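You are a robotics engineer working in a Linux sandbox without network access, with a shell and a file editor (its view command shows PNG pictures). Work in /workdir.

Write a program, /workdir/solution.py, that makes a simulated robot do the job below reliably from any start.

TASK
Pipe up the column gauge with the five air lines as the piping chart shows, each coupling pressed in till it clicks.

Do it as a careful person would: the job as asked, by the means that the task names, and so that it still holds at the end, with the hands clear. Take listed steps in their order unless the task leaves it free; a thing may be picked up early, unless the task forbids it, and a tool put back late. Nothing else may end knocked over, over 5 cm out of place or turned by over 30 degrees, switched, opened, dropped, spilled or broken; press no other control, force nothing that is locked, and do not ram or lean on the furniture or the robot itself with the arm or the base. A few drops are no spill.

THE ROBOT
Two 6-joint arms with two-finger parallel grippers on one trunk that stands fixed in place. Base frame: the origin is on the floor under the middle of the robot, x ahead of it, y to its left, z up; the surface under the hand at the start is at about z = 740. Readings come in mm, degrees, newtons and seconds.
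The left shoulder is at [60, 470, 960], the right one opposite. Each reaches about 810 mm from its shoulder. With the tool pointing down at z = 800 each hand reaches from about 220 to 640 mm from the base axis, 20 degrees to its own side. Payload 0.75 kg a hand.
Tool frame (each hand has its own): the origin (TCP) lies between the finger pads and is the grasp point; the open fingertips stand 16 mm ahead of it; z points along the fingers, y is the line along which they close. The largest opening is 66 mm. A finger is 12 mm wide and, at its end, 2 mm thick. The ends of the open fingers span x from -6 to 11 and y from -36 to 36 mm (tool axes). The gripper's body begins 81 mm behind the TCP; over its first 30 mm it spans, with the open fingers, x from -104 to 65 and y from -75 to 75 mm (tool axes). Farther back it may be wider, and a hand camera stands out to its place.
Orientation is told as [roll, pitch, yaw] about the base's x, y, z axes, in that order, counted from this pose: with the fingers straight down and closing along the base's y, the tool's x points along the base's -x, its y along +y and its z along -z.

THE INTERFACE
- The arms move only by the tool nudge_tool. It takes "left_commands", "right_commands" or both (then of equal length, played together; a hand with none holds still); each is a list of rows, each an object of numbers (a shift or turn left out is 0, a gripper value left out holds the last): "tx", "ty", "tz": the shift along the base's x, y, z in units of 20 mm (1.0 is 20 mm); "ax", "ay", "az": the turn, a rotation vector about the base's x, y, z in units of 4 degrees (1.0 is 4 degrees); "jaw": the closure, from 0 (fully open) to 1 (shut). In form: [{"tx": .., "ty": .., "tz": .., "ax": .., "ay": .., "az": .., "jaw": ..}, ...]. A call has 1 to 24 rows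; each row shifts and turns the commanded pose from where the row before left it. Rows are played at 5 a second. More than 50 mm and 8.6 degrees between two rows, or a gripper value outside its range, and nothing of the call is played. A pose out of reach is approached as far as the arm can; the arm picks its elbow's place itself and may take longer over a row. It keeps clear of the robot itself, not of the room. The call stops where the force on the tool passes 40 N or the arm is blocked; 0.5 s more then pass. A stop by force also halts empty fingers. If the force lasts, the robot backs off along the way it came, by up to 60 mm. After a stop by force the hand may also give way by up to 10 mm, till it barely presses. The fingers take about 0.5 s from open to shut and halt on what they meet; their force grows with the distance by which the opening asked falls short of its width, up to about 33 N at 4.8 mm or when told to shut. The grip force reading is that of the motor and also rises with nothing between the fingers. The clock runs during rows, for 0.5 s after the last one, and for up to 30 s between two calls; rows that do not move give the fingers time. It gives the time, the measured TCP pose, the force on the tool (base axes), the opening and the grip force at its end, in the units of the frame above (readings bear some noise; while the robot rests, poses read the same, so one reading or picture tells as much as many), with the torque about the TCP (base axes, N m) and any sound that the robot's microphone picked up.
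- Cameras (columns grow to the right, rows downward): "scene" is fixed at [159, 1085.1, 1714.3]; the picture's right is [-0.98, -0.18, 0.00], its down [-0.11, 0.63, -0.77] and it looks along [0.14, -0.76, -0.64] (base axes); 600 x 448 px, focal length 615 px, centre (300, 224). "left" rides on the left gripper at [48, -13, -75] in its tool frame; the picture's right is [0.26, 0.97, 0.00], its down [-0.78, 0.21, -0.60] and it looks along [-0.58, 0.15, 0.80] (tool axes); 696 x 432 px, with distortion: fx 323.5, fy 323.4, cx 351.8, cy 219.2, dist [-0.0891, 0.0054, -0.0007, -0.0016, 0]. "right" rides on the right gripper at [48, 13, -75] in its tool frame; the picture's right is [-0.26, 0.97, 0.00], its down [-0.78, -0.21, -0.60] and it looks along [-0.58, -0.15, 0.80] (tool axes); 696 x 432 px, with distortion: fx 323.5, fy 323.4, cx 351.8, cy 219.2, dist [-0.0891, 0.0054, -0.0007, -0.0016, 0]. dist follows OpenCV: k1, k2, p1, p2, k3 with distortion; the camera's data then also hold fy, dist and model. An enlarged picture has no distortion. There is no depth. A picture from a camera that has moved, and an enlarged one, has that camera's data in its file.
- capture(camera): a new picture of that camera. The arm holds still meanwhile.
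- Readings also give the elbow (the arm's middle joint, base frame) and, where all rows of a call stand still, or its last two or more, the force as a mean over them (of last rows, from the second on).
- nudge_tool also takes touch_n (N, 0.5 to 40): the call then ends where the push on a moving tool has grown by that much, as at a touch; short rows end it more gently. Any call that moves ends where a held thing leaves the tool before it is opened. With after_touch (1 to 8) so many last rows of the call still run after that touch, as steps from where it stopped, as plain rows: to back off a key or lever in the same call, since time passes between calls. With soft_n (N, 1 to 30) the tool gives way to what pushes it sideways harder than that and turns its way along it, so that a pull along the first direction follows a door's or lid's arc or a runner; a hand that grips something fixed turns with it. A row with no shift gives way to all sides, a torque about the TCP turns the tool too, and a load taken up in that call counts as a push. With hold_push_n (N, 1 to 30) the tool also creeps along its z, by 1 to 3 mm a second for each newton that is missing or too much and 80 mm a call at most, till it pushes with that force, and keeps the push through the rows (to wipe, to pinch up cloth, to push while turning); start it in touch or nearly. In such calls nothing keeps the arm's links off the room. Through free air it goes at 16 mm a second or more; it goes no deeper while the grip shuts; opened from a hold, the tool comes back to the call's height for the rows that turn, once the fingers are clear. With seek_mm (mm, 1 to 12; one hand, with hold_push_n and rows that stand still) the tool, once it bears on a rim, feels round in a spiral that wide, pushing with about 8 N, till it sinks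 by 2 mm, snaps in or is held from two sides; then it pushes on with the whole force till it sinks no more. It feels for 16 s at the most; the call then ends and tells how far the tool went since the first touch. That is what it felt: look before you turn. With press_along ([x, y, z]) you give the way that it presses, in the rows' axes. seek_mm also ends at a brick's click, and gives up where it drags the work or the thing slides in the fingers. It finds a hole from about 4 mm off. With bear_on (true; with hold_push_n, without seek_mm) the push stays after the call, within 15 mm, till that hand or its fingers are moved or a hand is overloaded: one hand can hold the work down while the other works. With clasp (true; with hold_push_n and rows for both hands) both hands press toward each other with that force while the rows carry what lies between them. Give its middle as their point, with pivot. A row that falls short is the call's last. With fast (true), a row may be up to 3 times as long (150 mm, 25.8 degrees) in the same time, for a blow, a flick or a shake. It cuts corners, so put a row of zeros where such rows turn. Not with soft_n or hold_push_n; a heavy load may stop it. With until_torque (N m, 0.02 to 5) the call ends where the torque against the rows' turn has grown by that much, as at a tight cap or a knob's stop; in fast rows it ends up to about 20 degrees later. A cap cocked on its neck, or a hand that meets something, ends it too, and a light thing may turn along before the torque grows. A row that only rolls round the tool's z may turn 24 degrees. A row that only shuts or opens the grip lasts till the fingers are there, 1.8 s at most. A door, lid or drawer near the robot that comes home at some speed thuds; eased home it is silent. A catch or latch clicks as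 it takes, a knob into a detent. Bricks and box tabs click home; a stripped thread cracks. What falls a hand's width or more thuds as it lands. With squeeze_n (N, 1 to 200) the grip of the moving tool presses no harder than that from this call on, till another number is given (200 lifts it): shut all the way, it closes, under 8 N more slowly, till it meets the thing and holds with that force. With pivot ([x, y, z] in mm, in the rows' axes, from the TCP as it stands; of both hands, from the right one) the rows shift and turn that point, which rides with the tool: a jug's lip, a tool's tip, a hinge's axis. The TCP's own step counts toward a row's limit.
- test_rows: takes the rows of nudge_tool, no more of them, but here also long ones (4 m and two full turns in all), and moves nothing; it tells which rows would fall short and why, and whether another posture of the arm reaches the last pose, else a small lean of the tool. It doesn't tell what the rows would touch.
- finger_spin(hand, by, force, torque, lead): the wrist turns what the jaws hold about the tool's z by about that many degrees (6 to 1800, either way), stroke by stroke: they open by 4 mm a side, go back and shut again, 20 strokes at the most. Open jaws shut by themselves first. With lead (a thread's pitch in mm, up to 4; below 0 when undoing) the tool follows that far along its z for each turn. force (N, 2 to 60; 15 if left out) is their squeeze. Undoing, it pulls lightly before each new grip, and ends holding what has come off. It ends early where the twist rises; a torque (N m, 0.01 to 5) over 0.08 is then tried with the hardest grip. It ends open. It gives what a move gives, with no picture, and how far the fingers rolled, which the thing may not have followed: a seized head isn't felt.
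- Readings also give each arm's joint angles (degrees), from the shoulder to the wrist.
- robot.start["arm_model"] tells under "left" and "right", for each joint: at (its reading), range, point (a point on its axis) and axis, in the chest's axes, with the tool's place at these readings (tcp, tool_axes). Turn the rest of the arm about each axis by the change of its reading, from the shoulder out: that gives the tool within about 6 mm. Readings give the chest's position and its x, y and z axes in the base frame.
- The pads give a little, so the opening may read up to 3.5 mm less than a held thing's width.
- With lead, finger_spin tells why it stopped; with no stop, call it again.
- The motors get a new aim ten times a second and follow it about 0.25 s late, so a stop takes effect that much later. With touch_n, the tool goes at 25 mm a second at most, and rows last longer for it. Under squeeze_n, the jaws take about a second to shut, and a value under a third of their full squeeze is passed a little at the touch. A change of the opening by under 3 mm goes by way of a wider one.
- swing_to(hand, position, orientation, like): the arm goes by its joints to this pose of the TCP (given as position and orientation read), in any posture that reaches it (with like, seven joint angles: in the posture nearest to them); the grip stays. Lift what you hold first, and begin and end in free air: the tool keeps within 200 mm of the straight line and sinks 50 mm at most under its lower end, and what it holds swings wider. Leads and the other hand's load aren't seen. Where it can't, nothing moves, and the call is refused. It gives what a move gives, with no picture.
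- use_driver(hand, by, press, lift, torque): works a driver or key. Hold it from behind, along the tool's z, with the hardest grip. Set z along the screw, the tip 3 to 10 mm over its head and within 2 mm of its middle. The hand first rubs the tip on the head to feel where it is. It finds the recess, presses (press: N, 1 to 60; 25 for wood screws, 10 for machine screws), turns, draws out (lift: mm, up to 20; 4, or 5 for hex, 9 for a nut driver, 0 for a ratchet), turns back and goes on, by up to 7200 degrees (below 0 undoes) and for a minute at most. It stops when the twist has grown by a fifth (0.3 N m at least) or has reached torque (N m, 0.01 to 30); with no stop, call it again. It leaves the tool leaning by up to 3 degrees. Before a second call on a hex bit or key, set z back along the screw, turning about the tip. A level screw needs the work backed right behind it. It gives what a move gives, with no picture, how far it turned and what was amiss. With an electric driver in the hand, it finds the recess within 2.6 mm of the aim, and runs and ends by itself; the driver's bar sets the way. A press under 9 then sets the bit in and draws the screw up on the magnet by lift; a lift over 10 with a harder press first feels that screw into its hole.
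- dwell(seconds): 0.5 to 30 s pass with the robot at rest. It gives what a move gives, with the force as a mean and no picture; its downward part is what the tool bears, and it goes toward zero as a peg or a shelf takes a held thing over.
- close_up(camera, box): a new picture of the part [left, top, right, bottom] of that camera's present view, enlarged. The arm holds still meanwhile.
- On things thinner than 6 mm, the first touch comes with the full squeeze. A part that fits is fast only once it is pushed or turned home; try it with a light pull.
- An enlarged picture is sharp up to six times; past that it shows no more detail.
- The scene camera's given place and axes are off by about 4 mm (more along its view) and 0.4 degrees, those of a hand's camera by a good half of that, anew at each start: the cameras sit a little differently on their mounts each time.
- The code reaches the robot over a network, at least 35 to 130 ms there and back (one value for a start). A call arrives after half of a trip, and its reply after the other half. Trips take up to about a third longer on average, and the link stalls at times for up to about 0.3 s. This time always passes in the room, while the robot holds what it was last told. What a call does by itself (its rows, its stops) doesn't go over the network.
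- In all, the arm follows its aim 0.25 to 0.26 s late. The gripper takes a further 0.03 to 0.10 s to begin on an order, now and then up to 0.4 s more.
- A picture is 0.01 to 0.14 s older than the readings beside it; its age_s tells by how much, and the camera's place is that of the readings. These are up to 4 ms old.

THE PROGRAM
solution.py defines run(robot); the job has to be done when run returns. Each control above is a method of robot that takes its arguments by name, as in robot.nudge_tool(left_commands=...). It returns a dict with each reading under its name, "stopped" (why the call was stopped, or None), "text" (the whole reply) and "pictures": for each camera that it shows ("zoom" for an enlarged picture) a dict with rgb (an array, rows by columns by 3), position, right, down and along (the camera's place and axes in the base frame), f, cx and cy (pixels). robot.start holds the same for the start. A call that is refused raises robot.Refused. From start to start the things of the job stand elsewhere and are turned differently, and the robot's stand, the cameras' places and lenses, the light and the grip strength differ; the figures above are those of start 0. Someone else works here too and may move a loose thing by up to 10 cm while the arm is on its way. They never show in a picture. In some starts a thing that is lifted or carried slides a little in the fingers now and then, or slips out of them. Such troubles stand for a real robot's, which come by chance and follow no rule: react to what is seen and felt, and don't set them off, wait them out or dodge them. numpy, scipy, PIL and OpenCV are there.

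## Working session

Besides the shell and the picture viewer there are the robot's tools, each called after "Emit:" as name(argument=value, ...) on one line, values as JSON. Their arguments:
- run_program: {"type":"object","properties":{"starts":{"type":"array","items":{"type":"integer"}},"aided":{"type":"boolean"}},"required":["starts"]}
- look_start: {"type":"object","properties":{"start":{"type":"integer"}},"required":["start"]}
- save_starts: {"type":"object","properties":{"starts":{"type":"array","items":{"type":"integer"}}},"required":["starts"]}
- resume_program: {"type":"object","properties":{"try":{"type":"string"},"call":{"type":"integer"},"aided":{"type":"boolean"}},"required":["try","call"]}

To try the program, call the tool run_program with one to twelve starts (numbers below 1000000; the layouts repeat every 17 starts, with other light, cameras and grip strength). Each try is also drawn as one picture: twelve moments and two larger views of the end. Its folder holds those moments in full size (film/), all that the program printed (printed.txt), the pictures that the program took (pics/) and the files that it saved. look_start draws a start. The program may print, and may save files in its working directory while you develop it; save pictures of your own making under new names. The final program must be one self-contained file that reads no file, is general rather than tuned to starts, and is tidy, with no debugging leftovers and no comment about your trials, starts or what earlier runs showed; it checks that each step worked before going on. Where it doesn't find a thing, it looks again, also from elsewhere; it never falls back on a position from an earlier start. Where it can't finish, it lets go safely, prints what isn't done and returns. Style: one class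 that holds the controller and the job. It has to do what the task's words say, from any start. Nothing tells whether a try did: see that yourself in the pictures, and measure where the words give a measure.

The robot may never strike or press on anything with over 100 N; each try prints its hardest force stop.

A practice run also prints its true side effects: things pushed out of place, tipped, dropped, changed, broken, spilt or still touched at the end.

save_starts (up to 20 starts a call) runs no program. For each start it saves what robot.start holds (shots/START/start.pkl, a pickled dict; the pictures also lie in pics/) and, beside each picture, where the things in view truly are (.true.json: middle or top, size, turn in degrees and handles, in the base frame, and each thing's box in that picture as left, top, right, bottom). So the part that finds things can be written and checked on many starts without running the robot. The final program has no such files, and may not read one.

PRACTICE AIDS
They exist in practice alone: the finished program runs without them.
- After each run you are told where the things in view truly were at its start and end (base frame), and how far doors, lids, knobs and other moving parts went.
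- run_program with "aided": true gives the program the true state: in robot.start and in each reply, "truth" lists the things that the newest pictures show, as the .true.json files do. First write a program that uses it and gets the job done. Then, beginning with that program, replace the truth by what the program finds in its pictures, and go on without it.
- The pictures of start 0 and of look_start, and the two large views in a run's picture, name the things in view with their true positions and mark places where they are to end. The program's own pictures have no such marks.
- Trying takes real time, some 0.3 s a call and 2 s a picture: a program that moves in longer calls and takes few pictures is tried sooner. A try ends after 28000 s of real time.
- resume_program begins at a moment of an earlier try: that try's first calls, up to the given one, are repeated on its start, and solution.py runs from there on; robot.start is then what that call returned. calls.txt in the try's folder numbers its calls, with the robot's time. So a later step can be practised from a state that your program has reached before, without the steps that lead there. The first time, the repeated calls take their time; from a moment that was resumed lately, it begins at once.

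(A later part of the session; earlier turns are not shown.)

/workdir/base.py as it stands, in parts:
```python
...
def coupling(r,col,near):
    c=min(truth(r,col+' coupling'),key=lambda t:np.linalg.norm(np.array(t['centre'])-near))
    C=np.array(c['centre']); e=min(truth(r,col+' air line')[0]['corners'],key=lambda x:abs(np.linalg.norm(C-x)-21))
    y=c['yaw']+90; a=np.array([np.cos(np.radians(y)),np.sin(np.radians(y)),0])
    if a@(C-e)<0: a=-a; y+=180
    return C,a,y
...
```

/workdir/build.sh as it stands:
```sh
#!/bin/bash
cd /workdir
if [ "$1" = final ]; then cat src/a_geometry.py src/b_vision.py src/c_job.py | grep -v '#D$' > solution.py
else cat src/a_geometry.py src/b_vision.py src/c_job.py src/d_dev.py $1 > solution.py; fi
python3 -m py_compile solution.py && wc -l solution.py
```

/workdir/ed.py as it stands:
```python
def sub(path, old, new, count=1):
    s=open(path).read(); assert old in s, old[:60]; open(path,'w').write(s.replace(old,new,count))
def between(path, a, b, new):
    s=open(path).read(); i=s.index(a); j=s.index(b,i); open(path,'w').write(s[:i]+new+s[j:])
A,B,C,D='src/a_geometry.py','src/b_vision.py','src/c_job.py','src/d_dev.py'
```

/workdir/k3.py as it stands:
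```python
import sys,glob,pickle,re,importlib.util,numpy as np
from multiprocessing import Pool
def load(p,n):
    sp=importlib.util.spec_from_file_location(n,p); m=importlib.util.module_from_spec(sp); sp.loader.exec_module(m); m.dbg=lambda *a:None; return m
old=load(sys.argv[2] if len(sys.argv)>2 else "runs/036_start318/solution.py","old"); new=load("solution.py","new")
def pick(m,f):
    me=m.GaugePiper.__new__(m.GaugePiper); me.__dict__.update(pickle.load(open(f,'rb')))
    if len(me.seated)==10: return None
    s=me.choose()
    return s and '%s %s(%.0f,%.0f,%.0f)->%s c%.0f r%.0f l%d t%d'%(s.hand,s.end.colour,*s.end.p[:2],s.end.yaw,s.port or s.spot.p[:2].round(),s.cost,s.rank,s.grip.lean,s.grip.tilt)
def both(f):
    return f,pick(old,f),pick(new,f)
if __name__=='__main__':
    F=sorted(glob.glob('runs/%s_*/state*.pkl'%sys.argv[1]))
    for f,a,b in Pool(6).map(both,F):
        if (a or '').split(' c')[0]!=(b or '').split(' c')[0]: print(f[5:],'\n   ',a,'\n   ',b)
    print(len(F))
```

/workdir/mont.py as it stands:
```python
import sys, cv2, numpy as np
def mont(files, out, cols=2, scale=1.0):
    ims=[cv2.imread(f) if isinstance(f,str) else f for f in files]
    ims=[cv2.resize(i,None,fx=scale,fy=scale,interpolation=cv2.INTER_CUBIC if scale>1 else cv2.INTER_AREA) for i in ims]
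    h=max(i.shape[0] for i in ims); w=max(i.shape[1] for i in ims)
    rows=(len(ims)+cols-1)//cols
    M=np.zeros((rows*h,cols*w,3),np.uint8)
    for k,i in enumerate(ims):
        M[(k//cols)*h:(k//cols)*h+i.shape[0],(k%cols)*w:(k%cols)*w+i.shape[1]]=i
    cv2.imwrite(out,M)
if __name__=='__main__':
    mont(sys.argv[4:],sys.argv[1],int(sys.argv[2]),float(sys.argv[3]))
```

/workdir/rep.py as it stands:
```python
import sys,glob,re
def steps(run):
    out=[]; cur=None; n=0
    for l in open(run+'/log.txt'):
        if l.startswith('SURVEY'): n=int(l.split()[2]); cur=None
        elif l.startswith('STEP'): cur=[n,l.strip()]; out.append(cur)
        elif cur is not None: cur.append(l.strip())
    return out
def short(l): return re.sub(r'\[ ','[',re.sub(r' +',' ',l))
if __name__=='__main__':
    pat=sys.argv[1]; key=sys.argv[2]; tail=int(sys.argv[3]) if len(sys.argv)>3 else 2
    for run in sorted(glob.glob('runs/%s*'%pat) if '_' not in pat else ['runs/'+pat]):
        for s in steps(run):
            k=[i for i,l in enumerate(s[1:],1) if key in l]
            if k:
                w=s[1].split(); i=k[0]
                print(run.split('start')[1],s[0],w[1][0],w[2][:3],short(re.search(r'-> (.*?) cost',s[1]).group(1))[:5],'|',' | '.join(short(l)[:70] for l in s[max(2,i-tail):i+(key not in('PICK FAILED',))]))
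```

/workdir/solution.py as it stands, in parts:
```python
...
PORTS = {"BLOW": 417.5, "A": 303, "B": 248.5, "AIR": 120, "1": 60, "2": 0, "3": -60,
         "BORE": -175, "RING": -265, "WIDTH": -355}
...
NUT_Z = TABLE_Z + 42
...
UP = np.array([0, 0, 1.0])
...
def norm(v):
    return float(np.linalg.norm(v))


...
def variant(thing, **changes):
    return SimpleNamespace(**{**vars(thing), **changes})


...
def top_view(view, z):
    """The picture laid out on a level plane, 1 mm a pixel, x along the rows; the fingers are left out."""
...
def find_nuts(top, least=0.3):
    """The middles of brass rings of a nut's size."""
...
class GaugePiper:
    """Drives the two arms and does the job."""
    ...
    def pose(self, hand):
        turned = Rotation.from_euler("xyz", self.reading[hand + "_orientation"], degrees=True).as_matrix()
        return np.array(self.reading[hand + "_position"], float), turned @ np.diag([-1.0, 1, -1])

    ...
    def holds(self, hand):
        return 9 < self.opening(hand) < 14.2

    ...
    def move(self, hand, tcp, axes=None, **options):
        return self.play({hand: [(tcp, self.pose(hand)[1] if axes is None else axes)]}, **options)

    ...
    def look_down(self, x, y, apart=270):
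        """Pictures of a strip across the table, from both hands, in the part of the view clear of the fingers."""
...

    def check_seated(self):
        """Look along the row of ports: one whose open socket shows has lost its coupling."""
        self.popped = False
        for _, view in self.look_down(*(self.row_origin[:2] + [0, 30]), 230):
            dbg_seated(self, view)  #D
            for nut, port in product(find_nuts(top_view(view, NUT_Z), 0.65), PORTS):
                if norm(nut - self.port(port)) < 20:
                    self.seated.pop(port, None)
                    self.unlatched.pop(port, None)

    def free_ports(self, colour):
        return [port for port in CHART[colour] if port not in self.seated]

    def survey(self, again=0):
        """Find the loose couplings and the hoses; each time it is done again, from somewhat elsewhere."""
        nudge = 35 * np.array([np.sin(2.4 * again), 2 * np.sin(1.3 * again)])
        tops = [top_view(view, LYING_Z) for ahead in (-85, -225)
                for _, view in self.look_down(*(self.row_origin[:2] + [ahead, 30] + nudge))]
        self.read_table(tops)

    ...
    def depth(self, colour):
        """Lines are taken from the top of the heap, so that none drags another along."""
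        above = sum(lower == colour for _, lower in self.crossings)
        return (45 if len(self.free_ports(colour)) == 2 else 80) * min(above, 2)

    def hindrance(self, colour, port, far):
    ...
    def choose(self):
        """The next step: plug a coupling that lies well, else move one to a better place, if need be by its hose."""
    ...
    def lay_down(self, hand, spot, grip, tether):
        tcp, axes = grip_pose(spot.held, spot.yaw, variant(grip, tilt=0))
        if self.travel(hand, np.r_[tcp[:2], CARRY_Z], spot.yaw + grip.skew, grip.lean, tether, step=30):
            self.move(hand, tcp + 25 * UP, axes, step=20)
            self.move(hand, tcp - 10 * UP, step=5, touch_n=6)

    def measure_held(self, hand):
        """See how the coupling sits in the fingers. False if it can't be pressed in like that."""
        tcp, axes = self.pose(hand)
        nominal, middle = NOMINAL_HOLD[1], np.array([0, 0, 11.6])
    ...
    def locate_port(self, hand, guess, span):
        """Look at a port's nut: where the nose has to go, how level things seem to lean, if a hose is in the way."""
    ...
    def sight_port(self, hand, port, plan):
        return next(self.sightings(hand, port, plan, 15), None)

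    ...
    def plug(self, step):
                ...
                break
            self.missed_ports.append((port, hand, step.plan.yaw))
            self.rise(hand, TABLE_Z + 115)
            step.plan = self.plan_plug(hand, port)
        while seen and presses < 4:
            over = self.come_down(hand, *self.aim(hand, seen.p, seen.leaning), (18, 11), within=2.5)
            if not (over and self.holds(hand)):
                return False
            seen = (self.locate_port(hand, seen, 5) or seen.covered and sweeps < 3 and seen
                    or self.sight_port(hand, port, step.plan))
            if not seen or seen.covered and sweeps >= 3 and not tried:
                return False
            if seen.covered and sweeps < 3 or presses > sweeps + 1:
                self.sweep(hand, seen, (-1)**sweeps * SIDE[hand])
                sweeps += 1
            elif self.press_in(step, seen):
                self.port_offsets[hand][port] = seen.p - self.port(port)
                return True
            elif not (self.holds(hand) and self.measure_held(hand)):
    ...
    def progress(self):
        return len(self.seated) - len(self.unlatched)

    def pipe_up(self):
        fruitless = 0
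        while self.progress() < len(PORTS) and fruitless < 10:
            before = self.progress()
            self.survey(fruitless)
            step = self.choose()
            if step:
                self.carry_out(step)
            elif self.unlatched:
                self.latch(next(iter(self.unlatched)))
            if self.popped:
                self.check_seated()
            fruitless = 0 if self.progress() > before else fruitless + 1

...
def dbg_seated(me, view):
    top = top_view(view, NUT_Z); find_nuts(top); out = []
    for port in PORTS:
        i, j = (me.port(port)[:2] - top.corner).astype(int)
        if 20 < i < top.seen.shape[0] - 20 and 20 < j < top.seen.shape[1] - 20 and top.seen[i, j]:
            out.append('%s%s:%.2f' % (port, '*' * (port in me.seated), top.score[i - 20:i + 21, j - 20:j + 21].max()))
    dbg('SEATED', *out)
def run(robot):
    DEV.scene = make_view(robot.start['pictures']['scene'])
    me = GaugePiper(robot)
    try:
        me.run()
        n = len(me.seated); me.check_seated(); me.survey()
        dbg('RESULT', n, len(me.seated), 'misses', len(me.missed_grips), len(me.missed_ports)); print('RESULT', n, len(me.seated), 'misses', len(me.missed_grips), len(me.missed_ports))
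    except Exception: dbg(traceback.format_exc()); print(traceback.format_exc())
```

View /workdir/v/m.jpg

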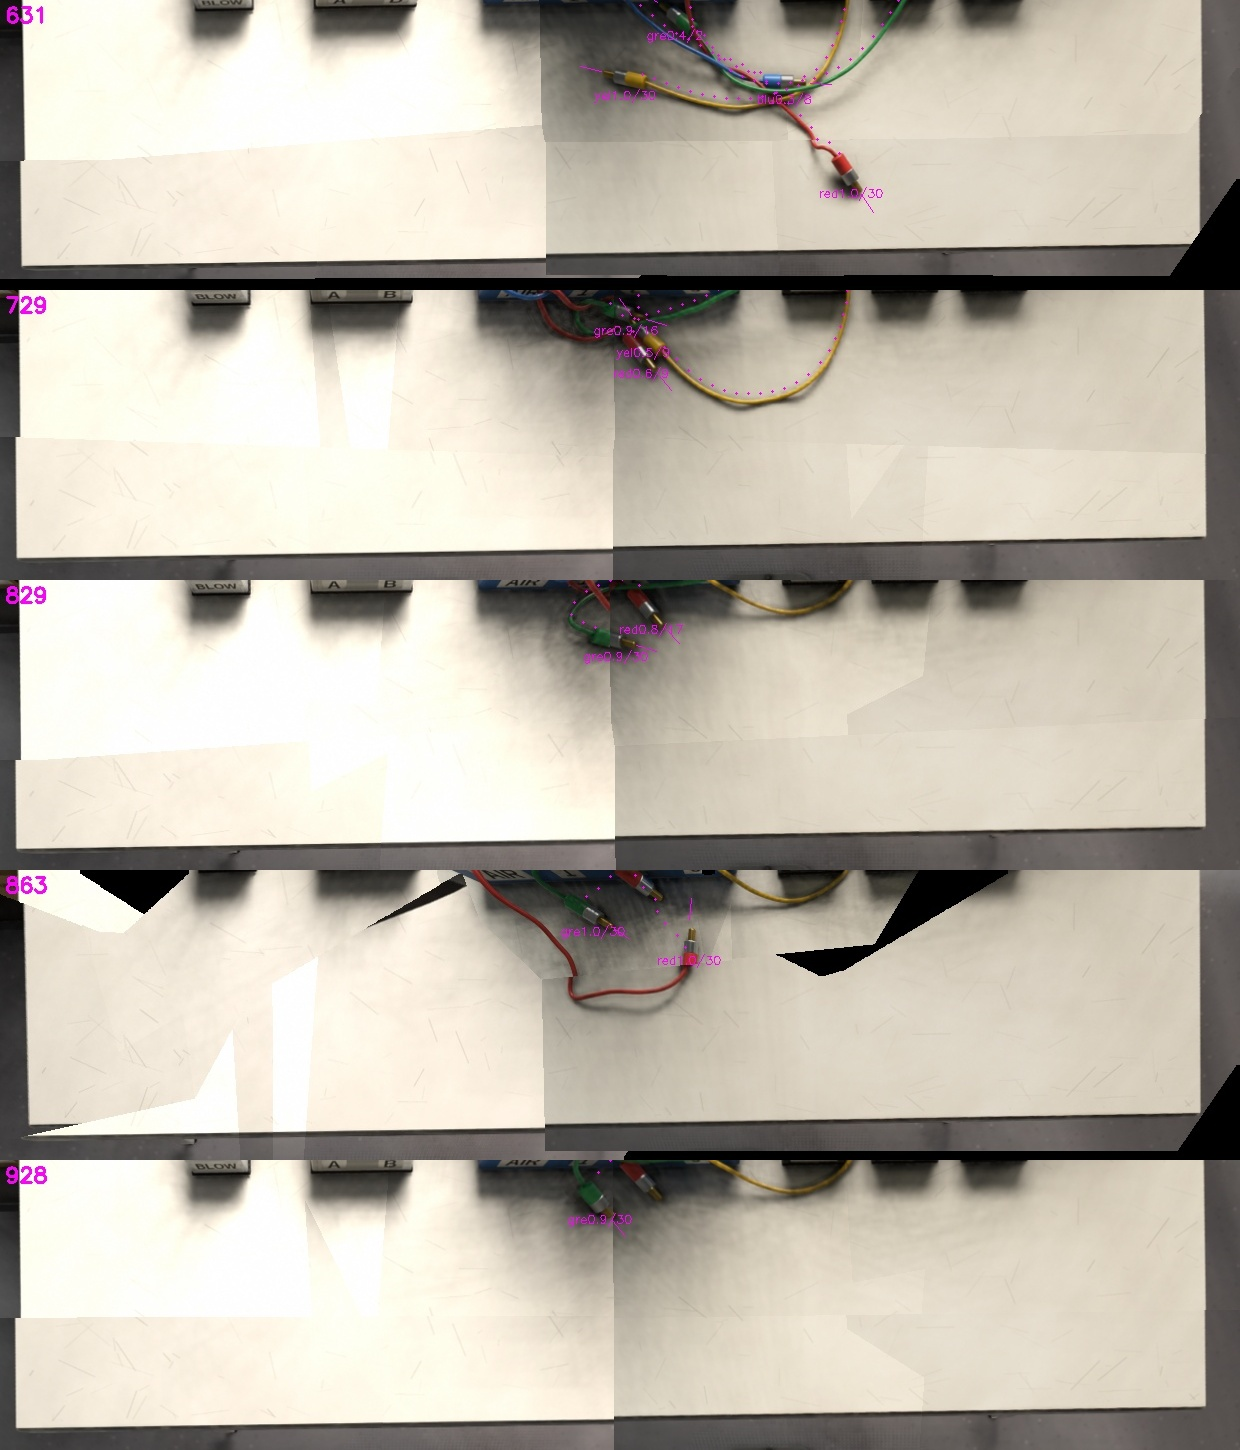

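```bash
cd /workdir; R=runs/040_start334; python3 mont.py v/m.jpg 3 0.9 $R/scene611.jpg $R/film/08_813s.png $R/film/09_1002s.png $R/pics/835_zoom.png $R/pics/844_zoom.png $R/pics/846_zoom.png $R/pics/849_zoom.png $R/scene1044.jpg $R/film/11_1467s.png
```

```text
(no output)
```

View /workdir/v/m.jpg

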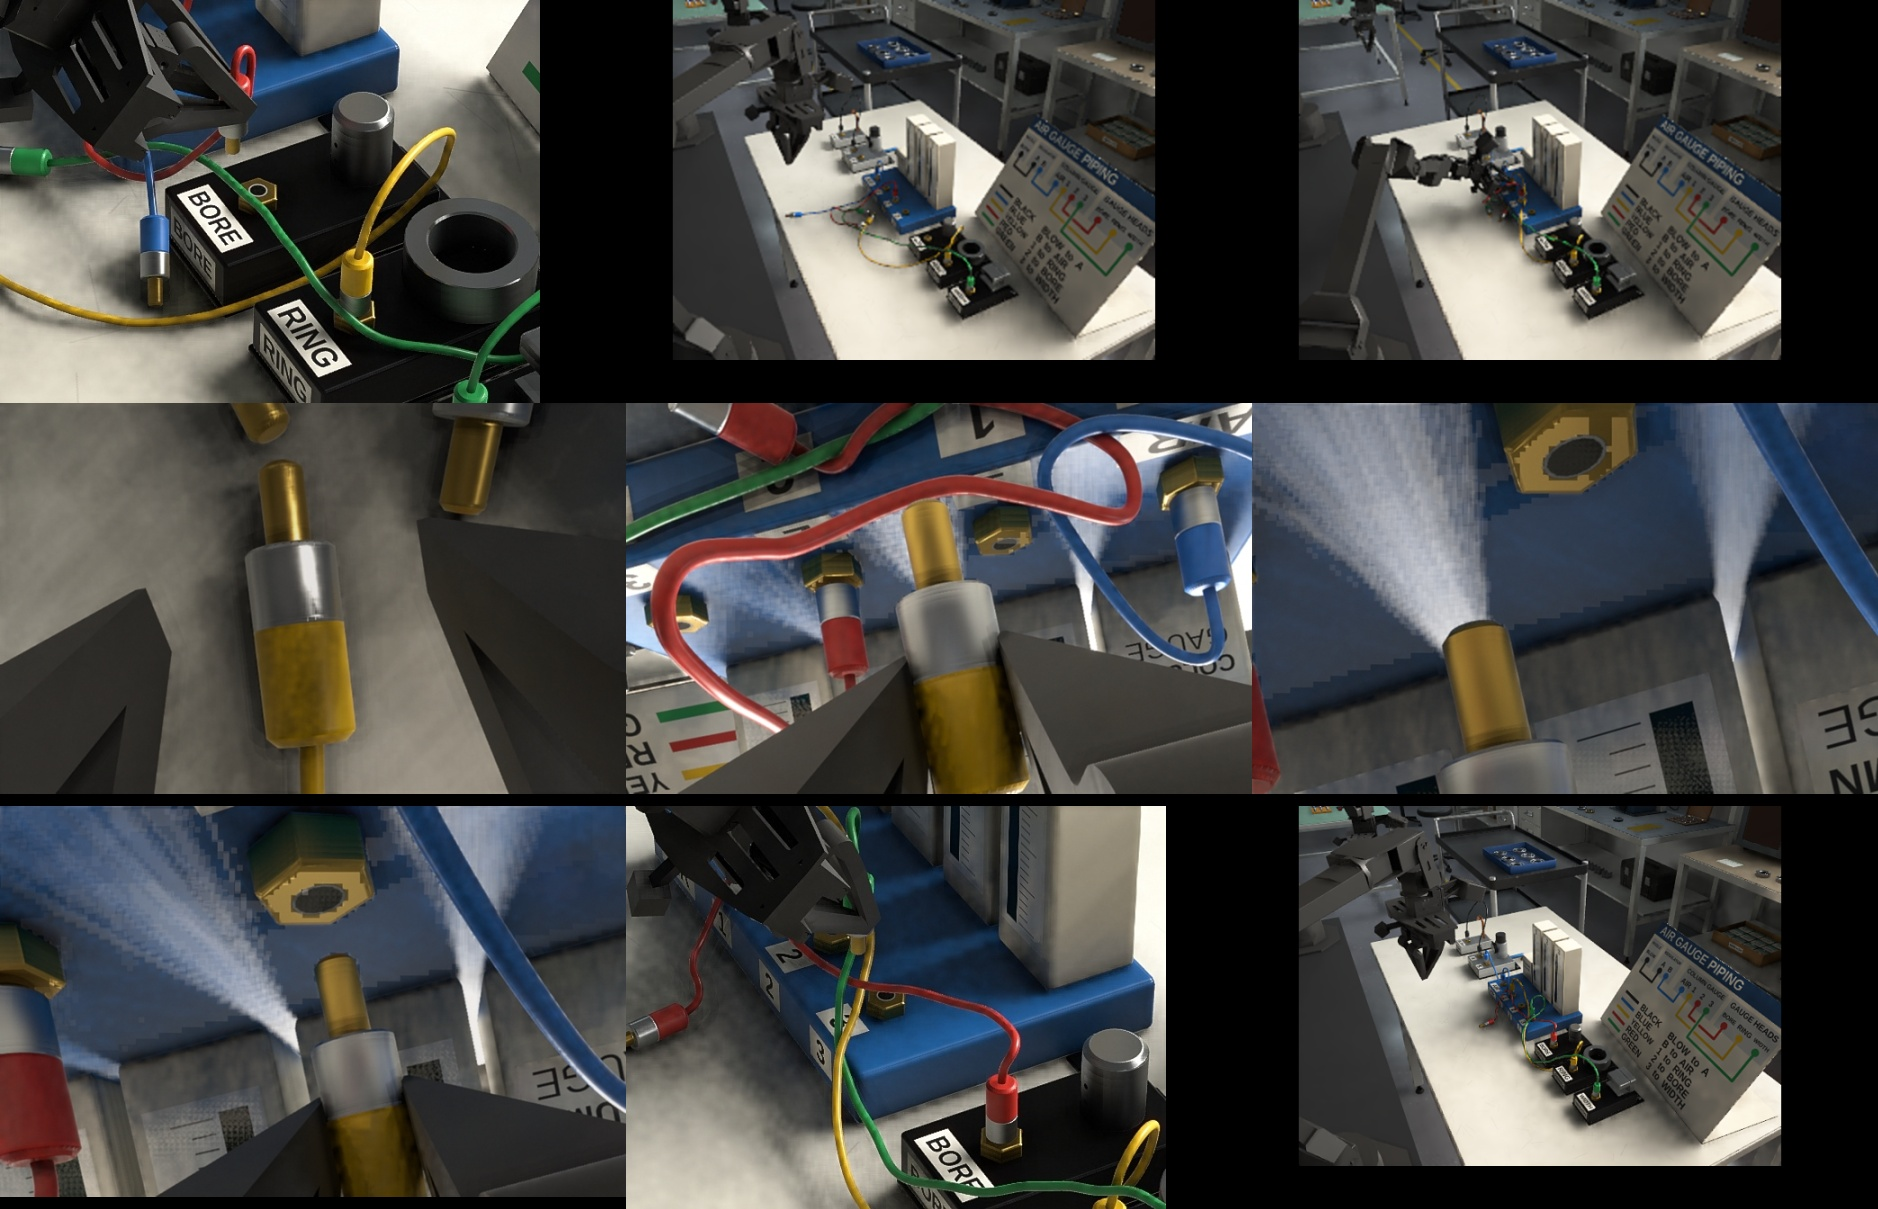

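```bash
cd /workdir; R=runs/040_start334; grep SURVEY $R/log.txt | head -8 | cut -c1-420; python3 mont.py v/m.jpg 2 0.75 $R/map022.jpg $R/map104.jpg $R/map175.jpg $R/map235.jpg $R/map331.jpg $R/map387.jpg $R/map470.jpg $R/map665.jpg; python3 rep.py 040 FAILED 3 | cut -c1-260; grep -E "STOP|HEARD|REACH" runs/040*/log.txt | cut -c1-100 | grep -v 334
```

```text
SURVEY call 22 t=13 real 44 bla(434,425,86 s1.00 c30) bla(414,84,-82 s0.97 c23) blu(320,-78,107 s0.99 c28) blu(450,-407,-70 s0.89 c30) yel(454,-284,-89 s1.00 c30) yel(441,272,90 s0.99 c9) red(329,-248,-93 s0.90 c30) red(347,169,90 s0.83 c23) gre(379,286,89 s0.90 c30) gre(368,-250,-98 s0.81 c9) blu>red gre>blu
SURVEY call 104 t=115 real 227 bla(414,416,146 s1.00 c30) blu(319,-82,107 s1.00 c28) blu(452,-421,-70 s0.90 c30) yel(441,272,91 s1.00 c30) yel(453,-288,-89 s0.94 c30) red(328,-251,-94 s0.92 c30) red(346,167,90 s0.77 c24) gre(378,287,89 s0.92 c30) gre(367,-253,-98 s0.79 c10) blu>red gre>blu
SURVEY call 175 t=213 real 441 bla(415,415,146 s1.00 c30) blu(319,-85,108 s1.00 c29) blu(452,-421,-69 s0.89 c30) yel(388,-43,101 s0.96 c11) red(328,-253,-94 s0.93 c30) red(347,166,90 s0.80 c25) gre(379,285,90 s0.95 c30) gre(367,-257,-97 s0.85 c10) blu>red gre>blu
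SURVEY call 235 t=285 real 618 bla(414,416,146 s1.00 c30) blu(321,-83,110 s1.00 c30) blu(455,-421,-70 s0.94 c30) yel(386,-39,103 s0.96 c10) red(305,-222,-112 s0.85 c30) gre(378,286,89 s0.87 c30) gre(364,-255,-98 s0.87 c9) blu>red red>yel red>gre gre>blu
SURVEY call 269 t=324 real 689 bla(326,353,169 s1.00 c30) blu(326,-86,110 s1.00 c30) blu(457,-420,-70 s0.89 c30) yel(393,-43,102 s1.00 c11) red(310,-223,-109 s0.70 c30) gre(367,-255,-98 s0.82 c9) gre(382,282,90 s0.76 c30) blu>red red>yel red>gre gre>blu
SURVEY call 331 t=399 real 808 blu(321,-85,110 s1.00 c30) blu(455,-422,-70 s0.94 c30) yel(388,-43,102 s0.95 c11) red(306,-223,-112 s0.83 c30) gre(378,286,90 s0.95 c30) gre(365,-257,-98 s0.88 c10) blu>red red>yel red>gre gre>blu
SURVEY call 387 t=468 real 1011 blu(354,-135,-169 s1.00 c12) yel(408,-20,112 s0.96 c9) red(346,-182,-128 s0.79 c30) gre(386,291,72 s0.88 c30) gre(398,-209,-114 s0.72 c30) blu>yel blu>red red>yel red>gre gre>blu
SURVEY call 470 t=569 real 1318 blu(370,-163,-172 s1.00 c11) yel(430,-54,80 s0.95 c18) red(351,-211,-137 s0.90 c30) gre(406,-74,109 s0.98 c12) blu>yel blu>red red>yel red>gre gre>blu gre>yel
330 608 r red BORE | touch [0.9 0.1 -0.5] False [-0.1, 0.6, 1.5] | width 12.7 | STOP call 630 stopped in row 8 (right hand): the held thing left the t | PICK FAILED 0.3
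334 470 r red BORE | nut 0.42 [-0.1 1.4 0.2] [0.8 -5.1 3. ] | nut 0.54 [8.8 -1.8 -3.4] [0.9 1.3 3.7] | nut 0.35 [11.6 -2.6 -6.2] [-1.9 2.2 2. ] | PLUG FAILED 12.6
334 964 r gre 3 | nut 0.23 [5.6 -10.6 -1.1] [-1.2 1. -3.7] | nut 0.16 [11.6 12.8 -8.2] [-1. 5.5 10.6] | nut 0.26 [6.8 -11.3 -17.8] [-0.7 2.3 3. ] | PLUG FAILED 12.7
335 518 r red BORE | touch [1.1 -0.3 -0.2] False [-2.4, -1.6, 2.7] | width 12.5 | STOP call 533 stopped in row 8 (right hand): the held thing left the t | PICK FAILED 0.0
336 111 l bla BLOW | touch [-1.1 0.8 0. ] True [-0.8, -0.9, -0.5] | width 12.8 | STOP call 127 stopped in row 8 (left hand): the held thing left the to | PICK FAILED 0.0
336 631 l blu B | down miss [-0.4 0.6 0.1] 0 | touch [0.2 -1.4 -0.8] True [0.4, -2.6, 2.0] | width 12.7 | PICK FAILED 0.2
340 90 r gre WIDTH | touch [0.9 0.4 -0.3] True [-0.4, -1.5, 0.9] | width 12.8 | STOP call 110 stopped in row 8 (right hand): the held thing left the t | PICK FAILED 0.0
340 777 r gre 3 | press False 0 [0. 0. 0.] [-0.3 -3.3 9.8] | pulled [-3.3 4.4 -0.2] [3.3, 3.4, -3.4] | held 0.71 [5.2 0.1 11. ] [0.2 78.9 -0.2] | PLUG FAILED 12.7
runs/040_start330/log.txt:   STOP call 630 stopped in row 8 (right hand): the held thing left the to
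runs/040_start330/log.txt:   REACH call 633 right hand out of reach, approached as far as the arm ca
runs/040_start335/log.txt:   STOP call 533 stopped in row 8 (right hand): the held thing left the to
runs/040_start336/log.txt:   STOP call 127 stopped in row 8 (left hand): the held thing left the too
runs/040_start336/log.txt:   STOP call 574 stopped in row 2 (left hand): the held thing left the too
runs/040_start340/log.txt:   STOP call 110 stopped in row 8 (right hand): the held thing left the to
```

View /workdir/v/m.jpg

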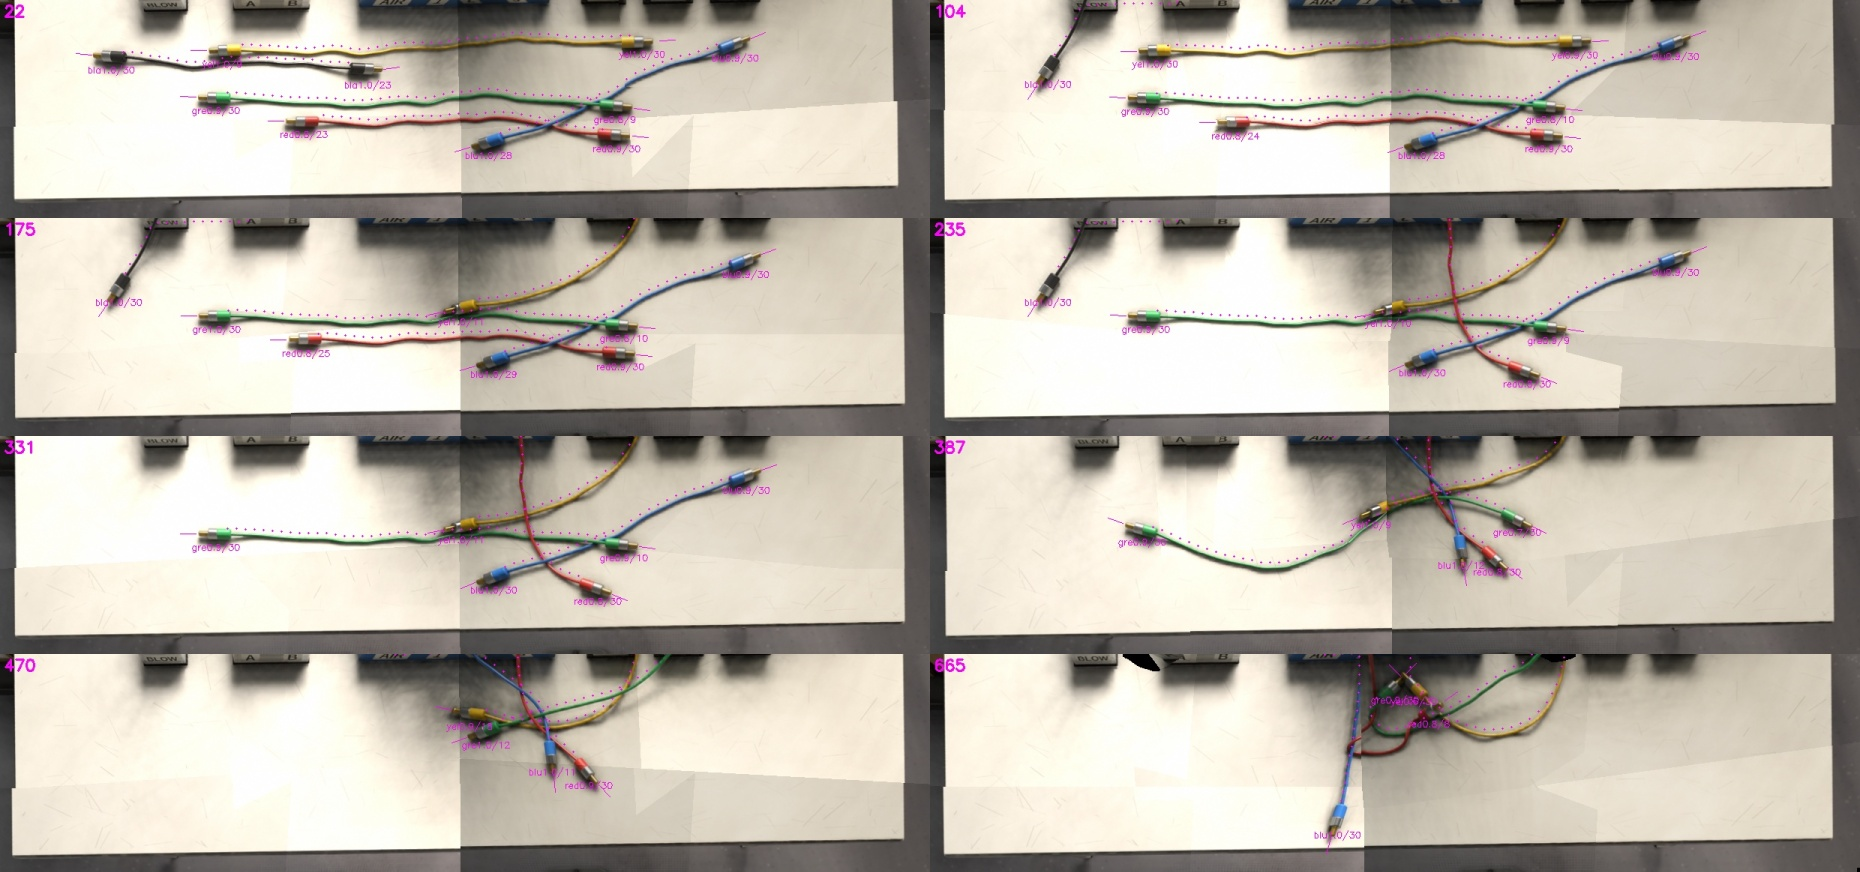

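```bash
cd /workdir; cat > k4.py <<'E'
import sys,glob,pickle,importlib.util,numpy as np
from multiprocessing import Pool
def load(p,n):
    sp=importlib.util.spec_from_file_location(n,p); m=importlib.util.module_from_spec(sp); sp.loader.exec_module(m); m.dbg=lambda *a:None; return m
m=load('solution.py','new')
def show(me,s): return '%s%s>%s %.0f+%.0f'%(s.end.colour[:3],'('+s.hand[0]+')',s.port or 'mv',s.cost,s.rank)
def pick(f):
    me=m.GaugePiper.__new__(m.GaugePiper); me.__dict__.update(pickle.load(open(f,'rb')))
    if len(me.seated)==10: return None
    box=[]; m.dbg_steps=lambda me,steps: box.extend(steps)
    s=me.choose()
    if not s or not me.depth(s.end.colour): return None
    best={}
    for t in sorted(box,key=lambda t:t.cost+t.rank): best.setdefault(t.end.colour,t)
    return f[10:].replace('/state',':')[:-4]+' n%d '%len(me.seated)+' '.join('%s>%s'%(a[:3],b[:3]) for a,b in me.crossings)+' || '+' | '.join(show(me,t)+'*'*(me.depth(t.end.colour)>0) for t in best.values())
if __name__=='__main__':
    F=sorted(sum((glob.glob('runs/%s_*/state*.pkl'%r) for r in sys.argv[1:]),[]))
    for r in Pool(6).map(pick,F):
        if r: print(r)
    print(len(F))
E
python3 k4.py 036 040
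```

```text
tart319:477 n6 blu>red red>blu || red(l)>2 1+58* | blu(l)>B 21+55*
tart319:559 n7 blu>red red>blu || blu(r)>mv 48+22* | red(r)>BORE 0+80*
tart319:596 n7 blu>red red>blu || blu(l)>B 19+55* | red(r)>mv 76+40*
tart321:533 n6 yel>gre gre>yel || gre(r)>mv 46+22* | yel(r)>RING 20+63*
tart321:567 n6 yel>gre gre>yel || yel(r)>RING 20+63* | gre(r)>WIDTH 23+66*
tart321:656 n7 yel>gre gre>yel || gre(r)>WIDTH 15+66* | yel(r)>1 10+98*
tart328:317 n4 red>blu red>gre gre>red || red(r)>BORE 0+60* | blu(l)>mv 47+22* | gre(r)>WIDTH 21+66*
tart328:583 n7 red>gre gre>red || gre(r)>mv 66+22* | red(l)>mv 54+40*
tart328:616 n7 red>gre gre>red || red(l)>mv 54+40* | gre(r)>mv 66+38*
tart328:650 n7 red>gre gre>red || red(l)>2 19+98* | gre(l)>mv 100+38*
tart329:361 n5 red>yel red>gre || yel(l)>1 1+64* | red(l)>mv 72+0 | gre(r)>WIDTH 49+66*
tart330:389 n4 yel>red yel>gre red>yel || yel(l)>1 5+67* | gre(r)>WIDTH 18+66* | red(r)>BORE 27+60*
tart332:154 n2 blu>yel blu>red blu>gre yel>bla red>yel red>gre || red(r)>BORE 16+60* | bla(l)>BLOW 1+80* | blu(r)>mv 94+0 | gre(l)>mv 56+45* | yel(r)>RING 20+108*
tart334:175 n2 blu>red gre>blu || red(l)>2 8+58* | yel(r)>1 14+54 | gre(r)>WIDTH 52+21 | blu(r)>AIR 29+55*
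tart334:331 n4 blu>red red>yel red>gre gre>blu || blu(r)>AIR 29+55* | gre(l)>mv 61+22* | red(r)>BORE 1+98* | yel(r)>1 15+116*
tart334:387 n5 blu>yel blu>red red>yel red>gre gre>blu || gre(r)>WIDTH 23+66* | red(r)>BORE 1+98* | blu(r)>mv 63+40* | yel(l)>mv 72+80*
tart334:470 n6 blu>yel blu>red red>yel red>gre gre>blu gre>yel || red(r)>BORE 1+98* | gre(r)>3 6+98* | blu(r)>mv 65+40* | yel(r)>mv 107+80*
tart334:631 n6 blu>red blu>gre red>blu red>yel red>gre gre>yel gre>red || blu(r)>mv 100+40* | yel(r)>mv 107+80* | red(r)>mv 108+80* | gre(r)>mv 147+80*
tart335:441 n5 red>gre || gre(r)>WIDTH 21+66* | red(l)>2 30+56
tart336:503 n6 blu>red red>blu || red(l)>2 1+56* | blu(l)>B 21+55*
tart336:592 n7 blu>red red>blu || blu(r)>mv 48+22* | red(r)>BORE 17+80*
tart336:631 n7 blu>red red>blu || blu(l)>B 19+55* | red(r)>mv 76+40*
tart336:661 n7 blu>red red>blu || blu(r)>mv 54+38* | red(r)>mv 76+40*
tart338:462 n5 yel>gre gre>bla gre>yel || gre(r)>mv 46+22* | yel(r)>RING 20+63* | bla(l)>mv 48+40*
tart338:618 n6 yel>gre gre>yel || yel(r)>RING 22+63* | gre(r)>WIDTH 26+66*
tart338:702 n7 yel>gre gre>yel || gre(r)>WIDTH 18+66* | yel(l)>mv 72+40*
tart338:784 n8 yel>gre gre>yel || gre(r)>3 0+80* | yel(r)>1 14+98*
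tart340:241 n2 red>blu gre>blu gre>yel gre>red || red(l)>2 1+60* | yel(l)>1 1+62* | gre(r)>mv 74+0 | blu(l)>mv 47+45*
tart340:298 n3 red>blu red>yel red>gre gre>blu gre>yel gre>red || blu(l)>mv 47+45* | gre(r)>mv 74+22* | red(r)>BORE 0+98* | yel(l)>1 1+107*
tart340:333 n3 red>blu red>yel red>gre gre>blu gre>yel gre>red || red(r)>BORE 7+98* | yel(l)>1 1+106* | blu(r)>mv 59+60* | gre(l)>mv 142+22*
tart340:414 n4 gre>blu gre>yel || yel(l)>1 1+62* | blu(l)>B 19+55* | gre(l)>mv 120+0
tart340:504 n5 yel>gre gre>blu gre>yel || blu(l)>B 20+55* | yel(r)>RING 1+98* | gre(l)>mv 117+22*
tart340:680 n7 yel>gre gre>yel || yel(r)>RING 1+98* | gre(l)>mv 117+22*
358
```

```bash
cd /workdir; grep -h SEATED runs/036*/log.txt runs/040*/log.txt | tr ' ' '\n' | grep '\*:' | cut -d: -f2 | sort -n | tail -8 | tr '\n' ' '; echo; cp solution.py /tmp/v7.py; cat > ed3.py <<'E'
from ed import *
between(C, '    def check_seated(self):', '    def free_ports', '''    def check_seated(self):
        """Look along the row of ports, after a pop from several sides: an open socket has lost its coupling."""
        for apart in (230, 160, 320):
            for _, view in self.look_down(*(self.row_origin[:2] + [0, 30]), apart):
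                dbg_seated(self, view)  #D
                for nut, port in product(find_nuts(top_view(view, NUT_Z), 0.65), PORTS):
                    if port in self.seated and norm(nut - self.port(port)) < 20:
                        del self.seated[port]
                        self.unlatched.pop(port, None)
                        self.popped = False
            if not self.popped:
                break

''')
sub(C, '''            if self.popped:
                self.check_seated()
''', '''            if self.popped or self.progress() == len(PORTS):
                self.check_seated()
''')
sub(C, '''        """Lines are taken from the top of the heap, so that none drags another along."""
        above = sum(lower == colour for _, lower in self.crossings)
        return (45 if len(self.free_ports(colour)) == 2 else 80) * min(above, 2)
''', '''        """Lines are taken from the top of the heap, so that none drags another along or is woven into it."""
        above = [upper for upper, lower in self.crossings if lower == colour]
        avoidable = any((colour, upper) not in self.crossings for upper in above)
        return (45 if len(self.free_ports(colour)) == 2 else 80) * min(len(above), 2) + 30 * avoidable
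''')
sub(C, '''            self.move(hand, tcp + 25 * UP, axes, step=20)
            self.move(hand, tcp - 10 * UP, step=5, touch_n=6)
''', '''            self.move(hand, tcp + 25 * UP, axes, step=20)
        else:
            tcp[:2] = self.pose(hand)[0][:2]
        if self.holds(hand):
            self.move(hand, tcp - 10 * UP, step=5, touch_n=6)
''')
sub(C, '''            seen = (self.locate_port(hand, seen, 5) or seen.covered and sweeps < 3 and seen
                    or self.sight_port(hand, port, step.plan))
''', '''            hidden = (seen.covered or presses) and sweeps < 3 and variant(seen, covered=True)
            seen = self.locate_port(hand, seen, 5) or hidden or self.sight_port(hand, port, step.plan)
''')
sub(D, "n = len(me.seated); me.check_seated(); me.survey()", "n = len(me.seated); me.survey()")
E
python3 ed3.py; ./build.sh; python3 k3.py 036 /tmp/v7.py;  python3 k3.py 040 /tmp/v7.py
```

```text
0.42 0.42 0.43 0.43 0.47 0.47 0.54 0.81 
1759 solution.py
036_start329/state361.pkl 
    left yellow(499,281,83)->1 c1 r64 l33 t0 
    left red(380,117,134)->[349.  60.] c72 r0 l18 t0
182
040_start332/state154.pkl 
    right red(359,-319,-89)->BORE c16 r60 l33 t0 
    right blue(349,-122,-138)->[299.  32.] c94 r0 l0 t0
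040_start334/state175.pkl 
    left red(347,166,90)->2 c8 r58 l33 t0 
    right yellow(388,-43,101)->1 c14 r54 l33 t0
040_start334/state331.pkl 
    right blue(455,-422,-70)->AIR c29 r55 l33 t0 
    left green(378,286,90)->[292. 119.] c61 r38 l33 t0
040_start334/state387.pkl 
    right green(398,-209,-114)->WIDTH c23 r66 l33 t0 
    left green(386,291,72)->[292. 119.] c67 r38 l33 t0
040_start334/state470.pkl 
    right red(351,-211,-137)->BORE c1 r98 l33 t0 
    right blue(370,-163,-172)->[293.  39.] c65 r55 l0 t0
040_start335/state441.pkl 
    right green(353,-245,-99)->WIDTH c21 r66 l33 t0 
    left red(359,323,103)->2 c30 r56 l33 t0
040_start340/state241.pkl 
    left red(354,234,87)->2 c1 r60 l33 t0 
    right green(261,-18,160)->[ 291. -231.] c74 r0 l0 t0
040_start340/state298.pkl 
    left blue(323,1,90)->[323. 129.] c47 r45 l0 t0 
    right green(257,-15,168)->[ 326. -271.] c74 r22 l0 t0
040_start340/state504.pkl 
    left blue(324,128,77)->B c20 r55 l33 t0 
    right yellow(408,-335,-90)->RING c1 r98 l33 t0
176
```

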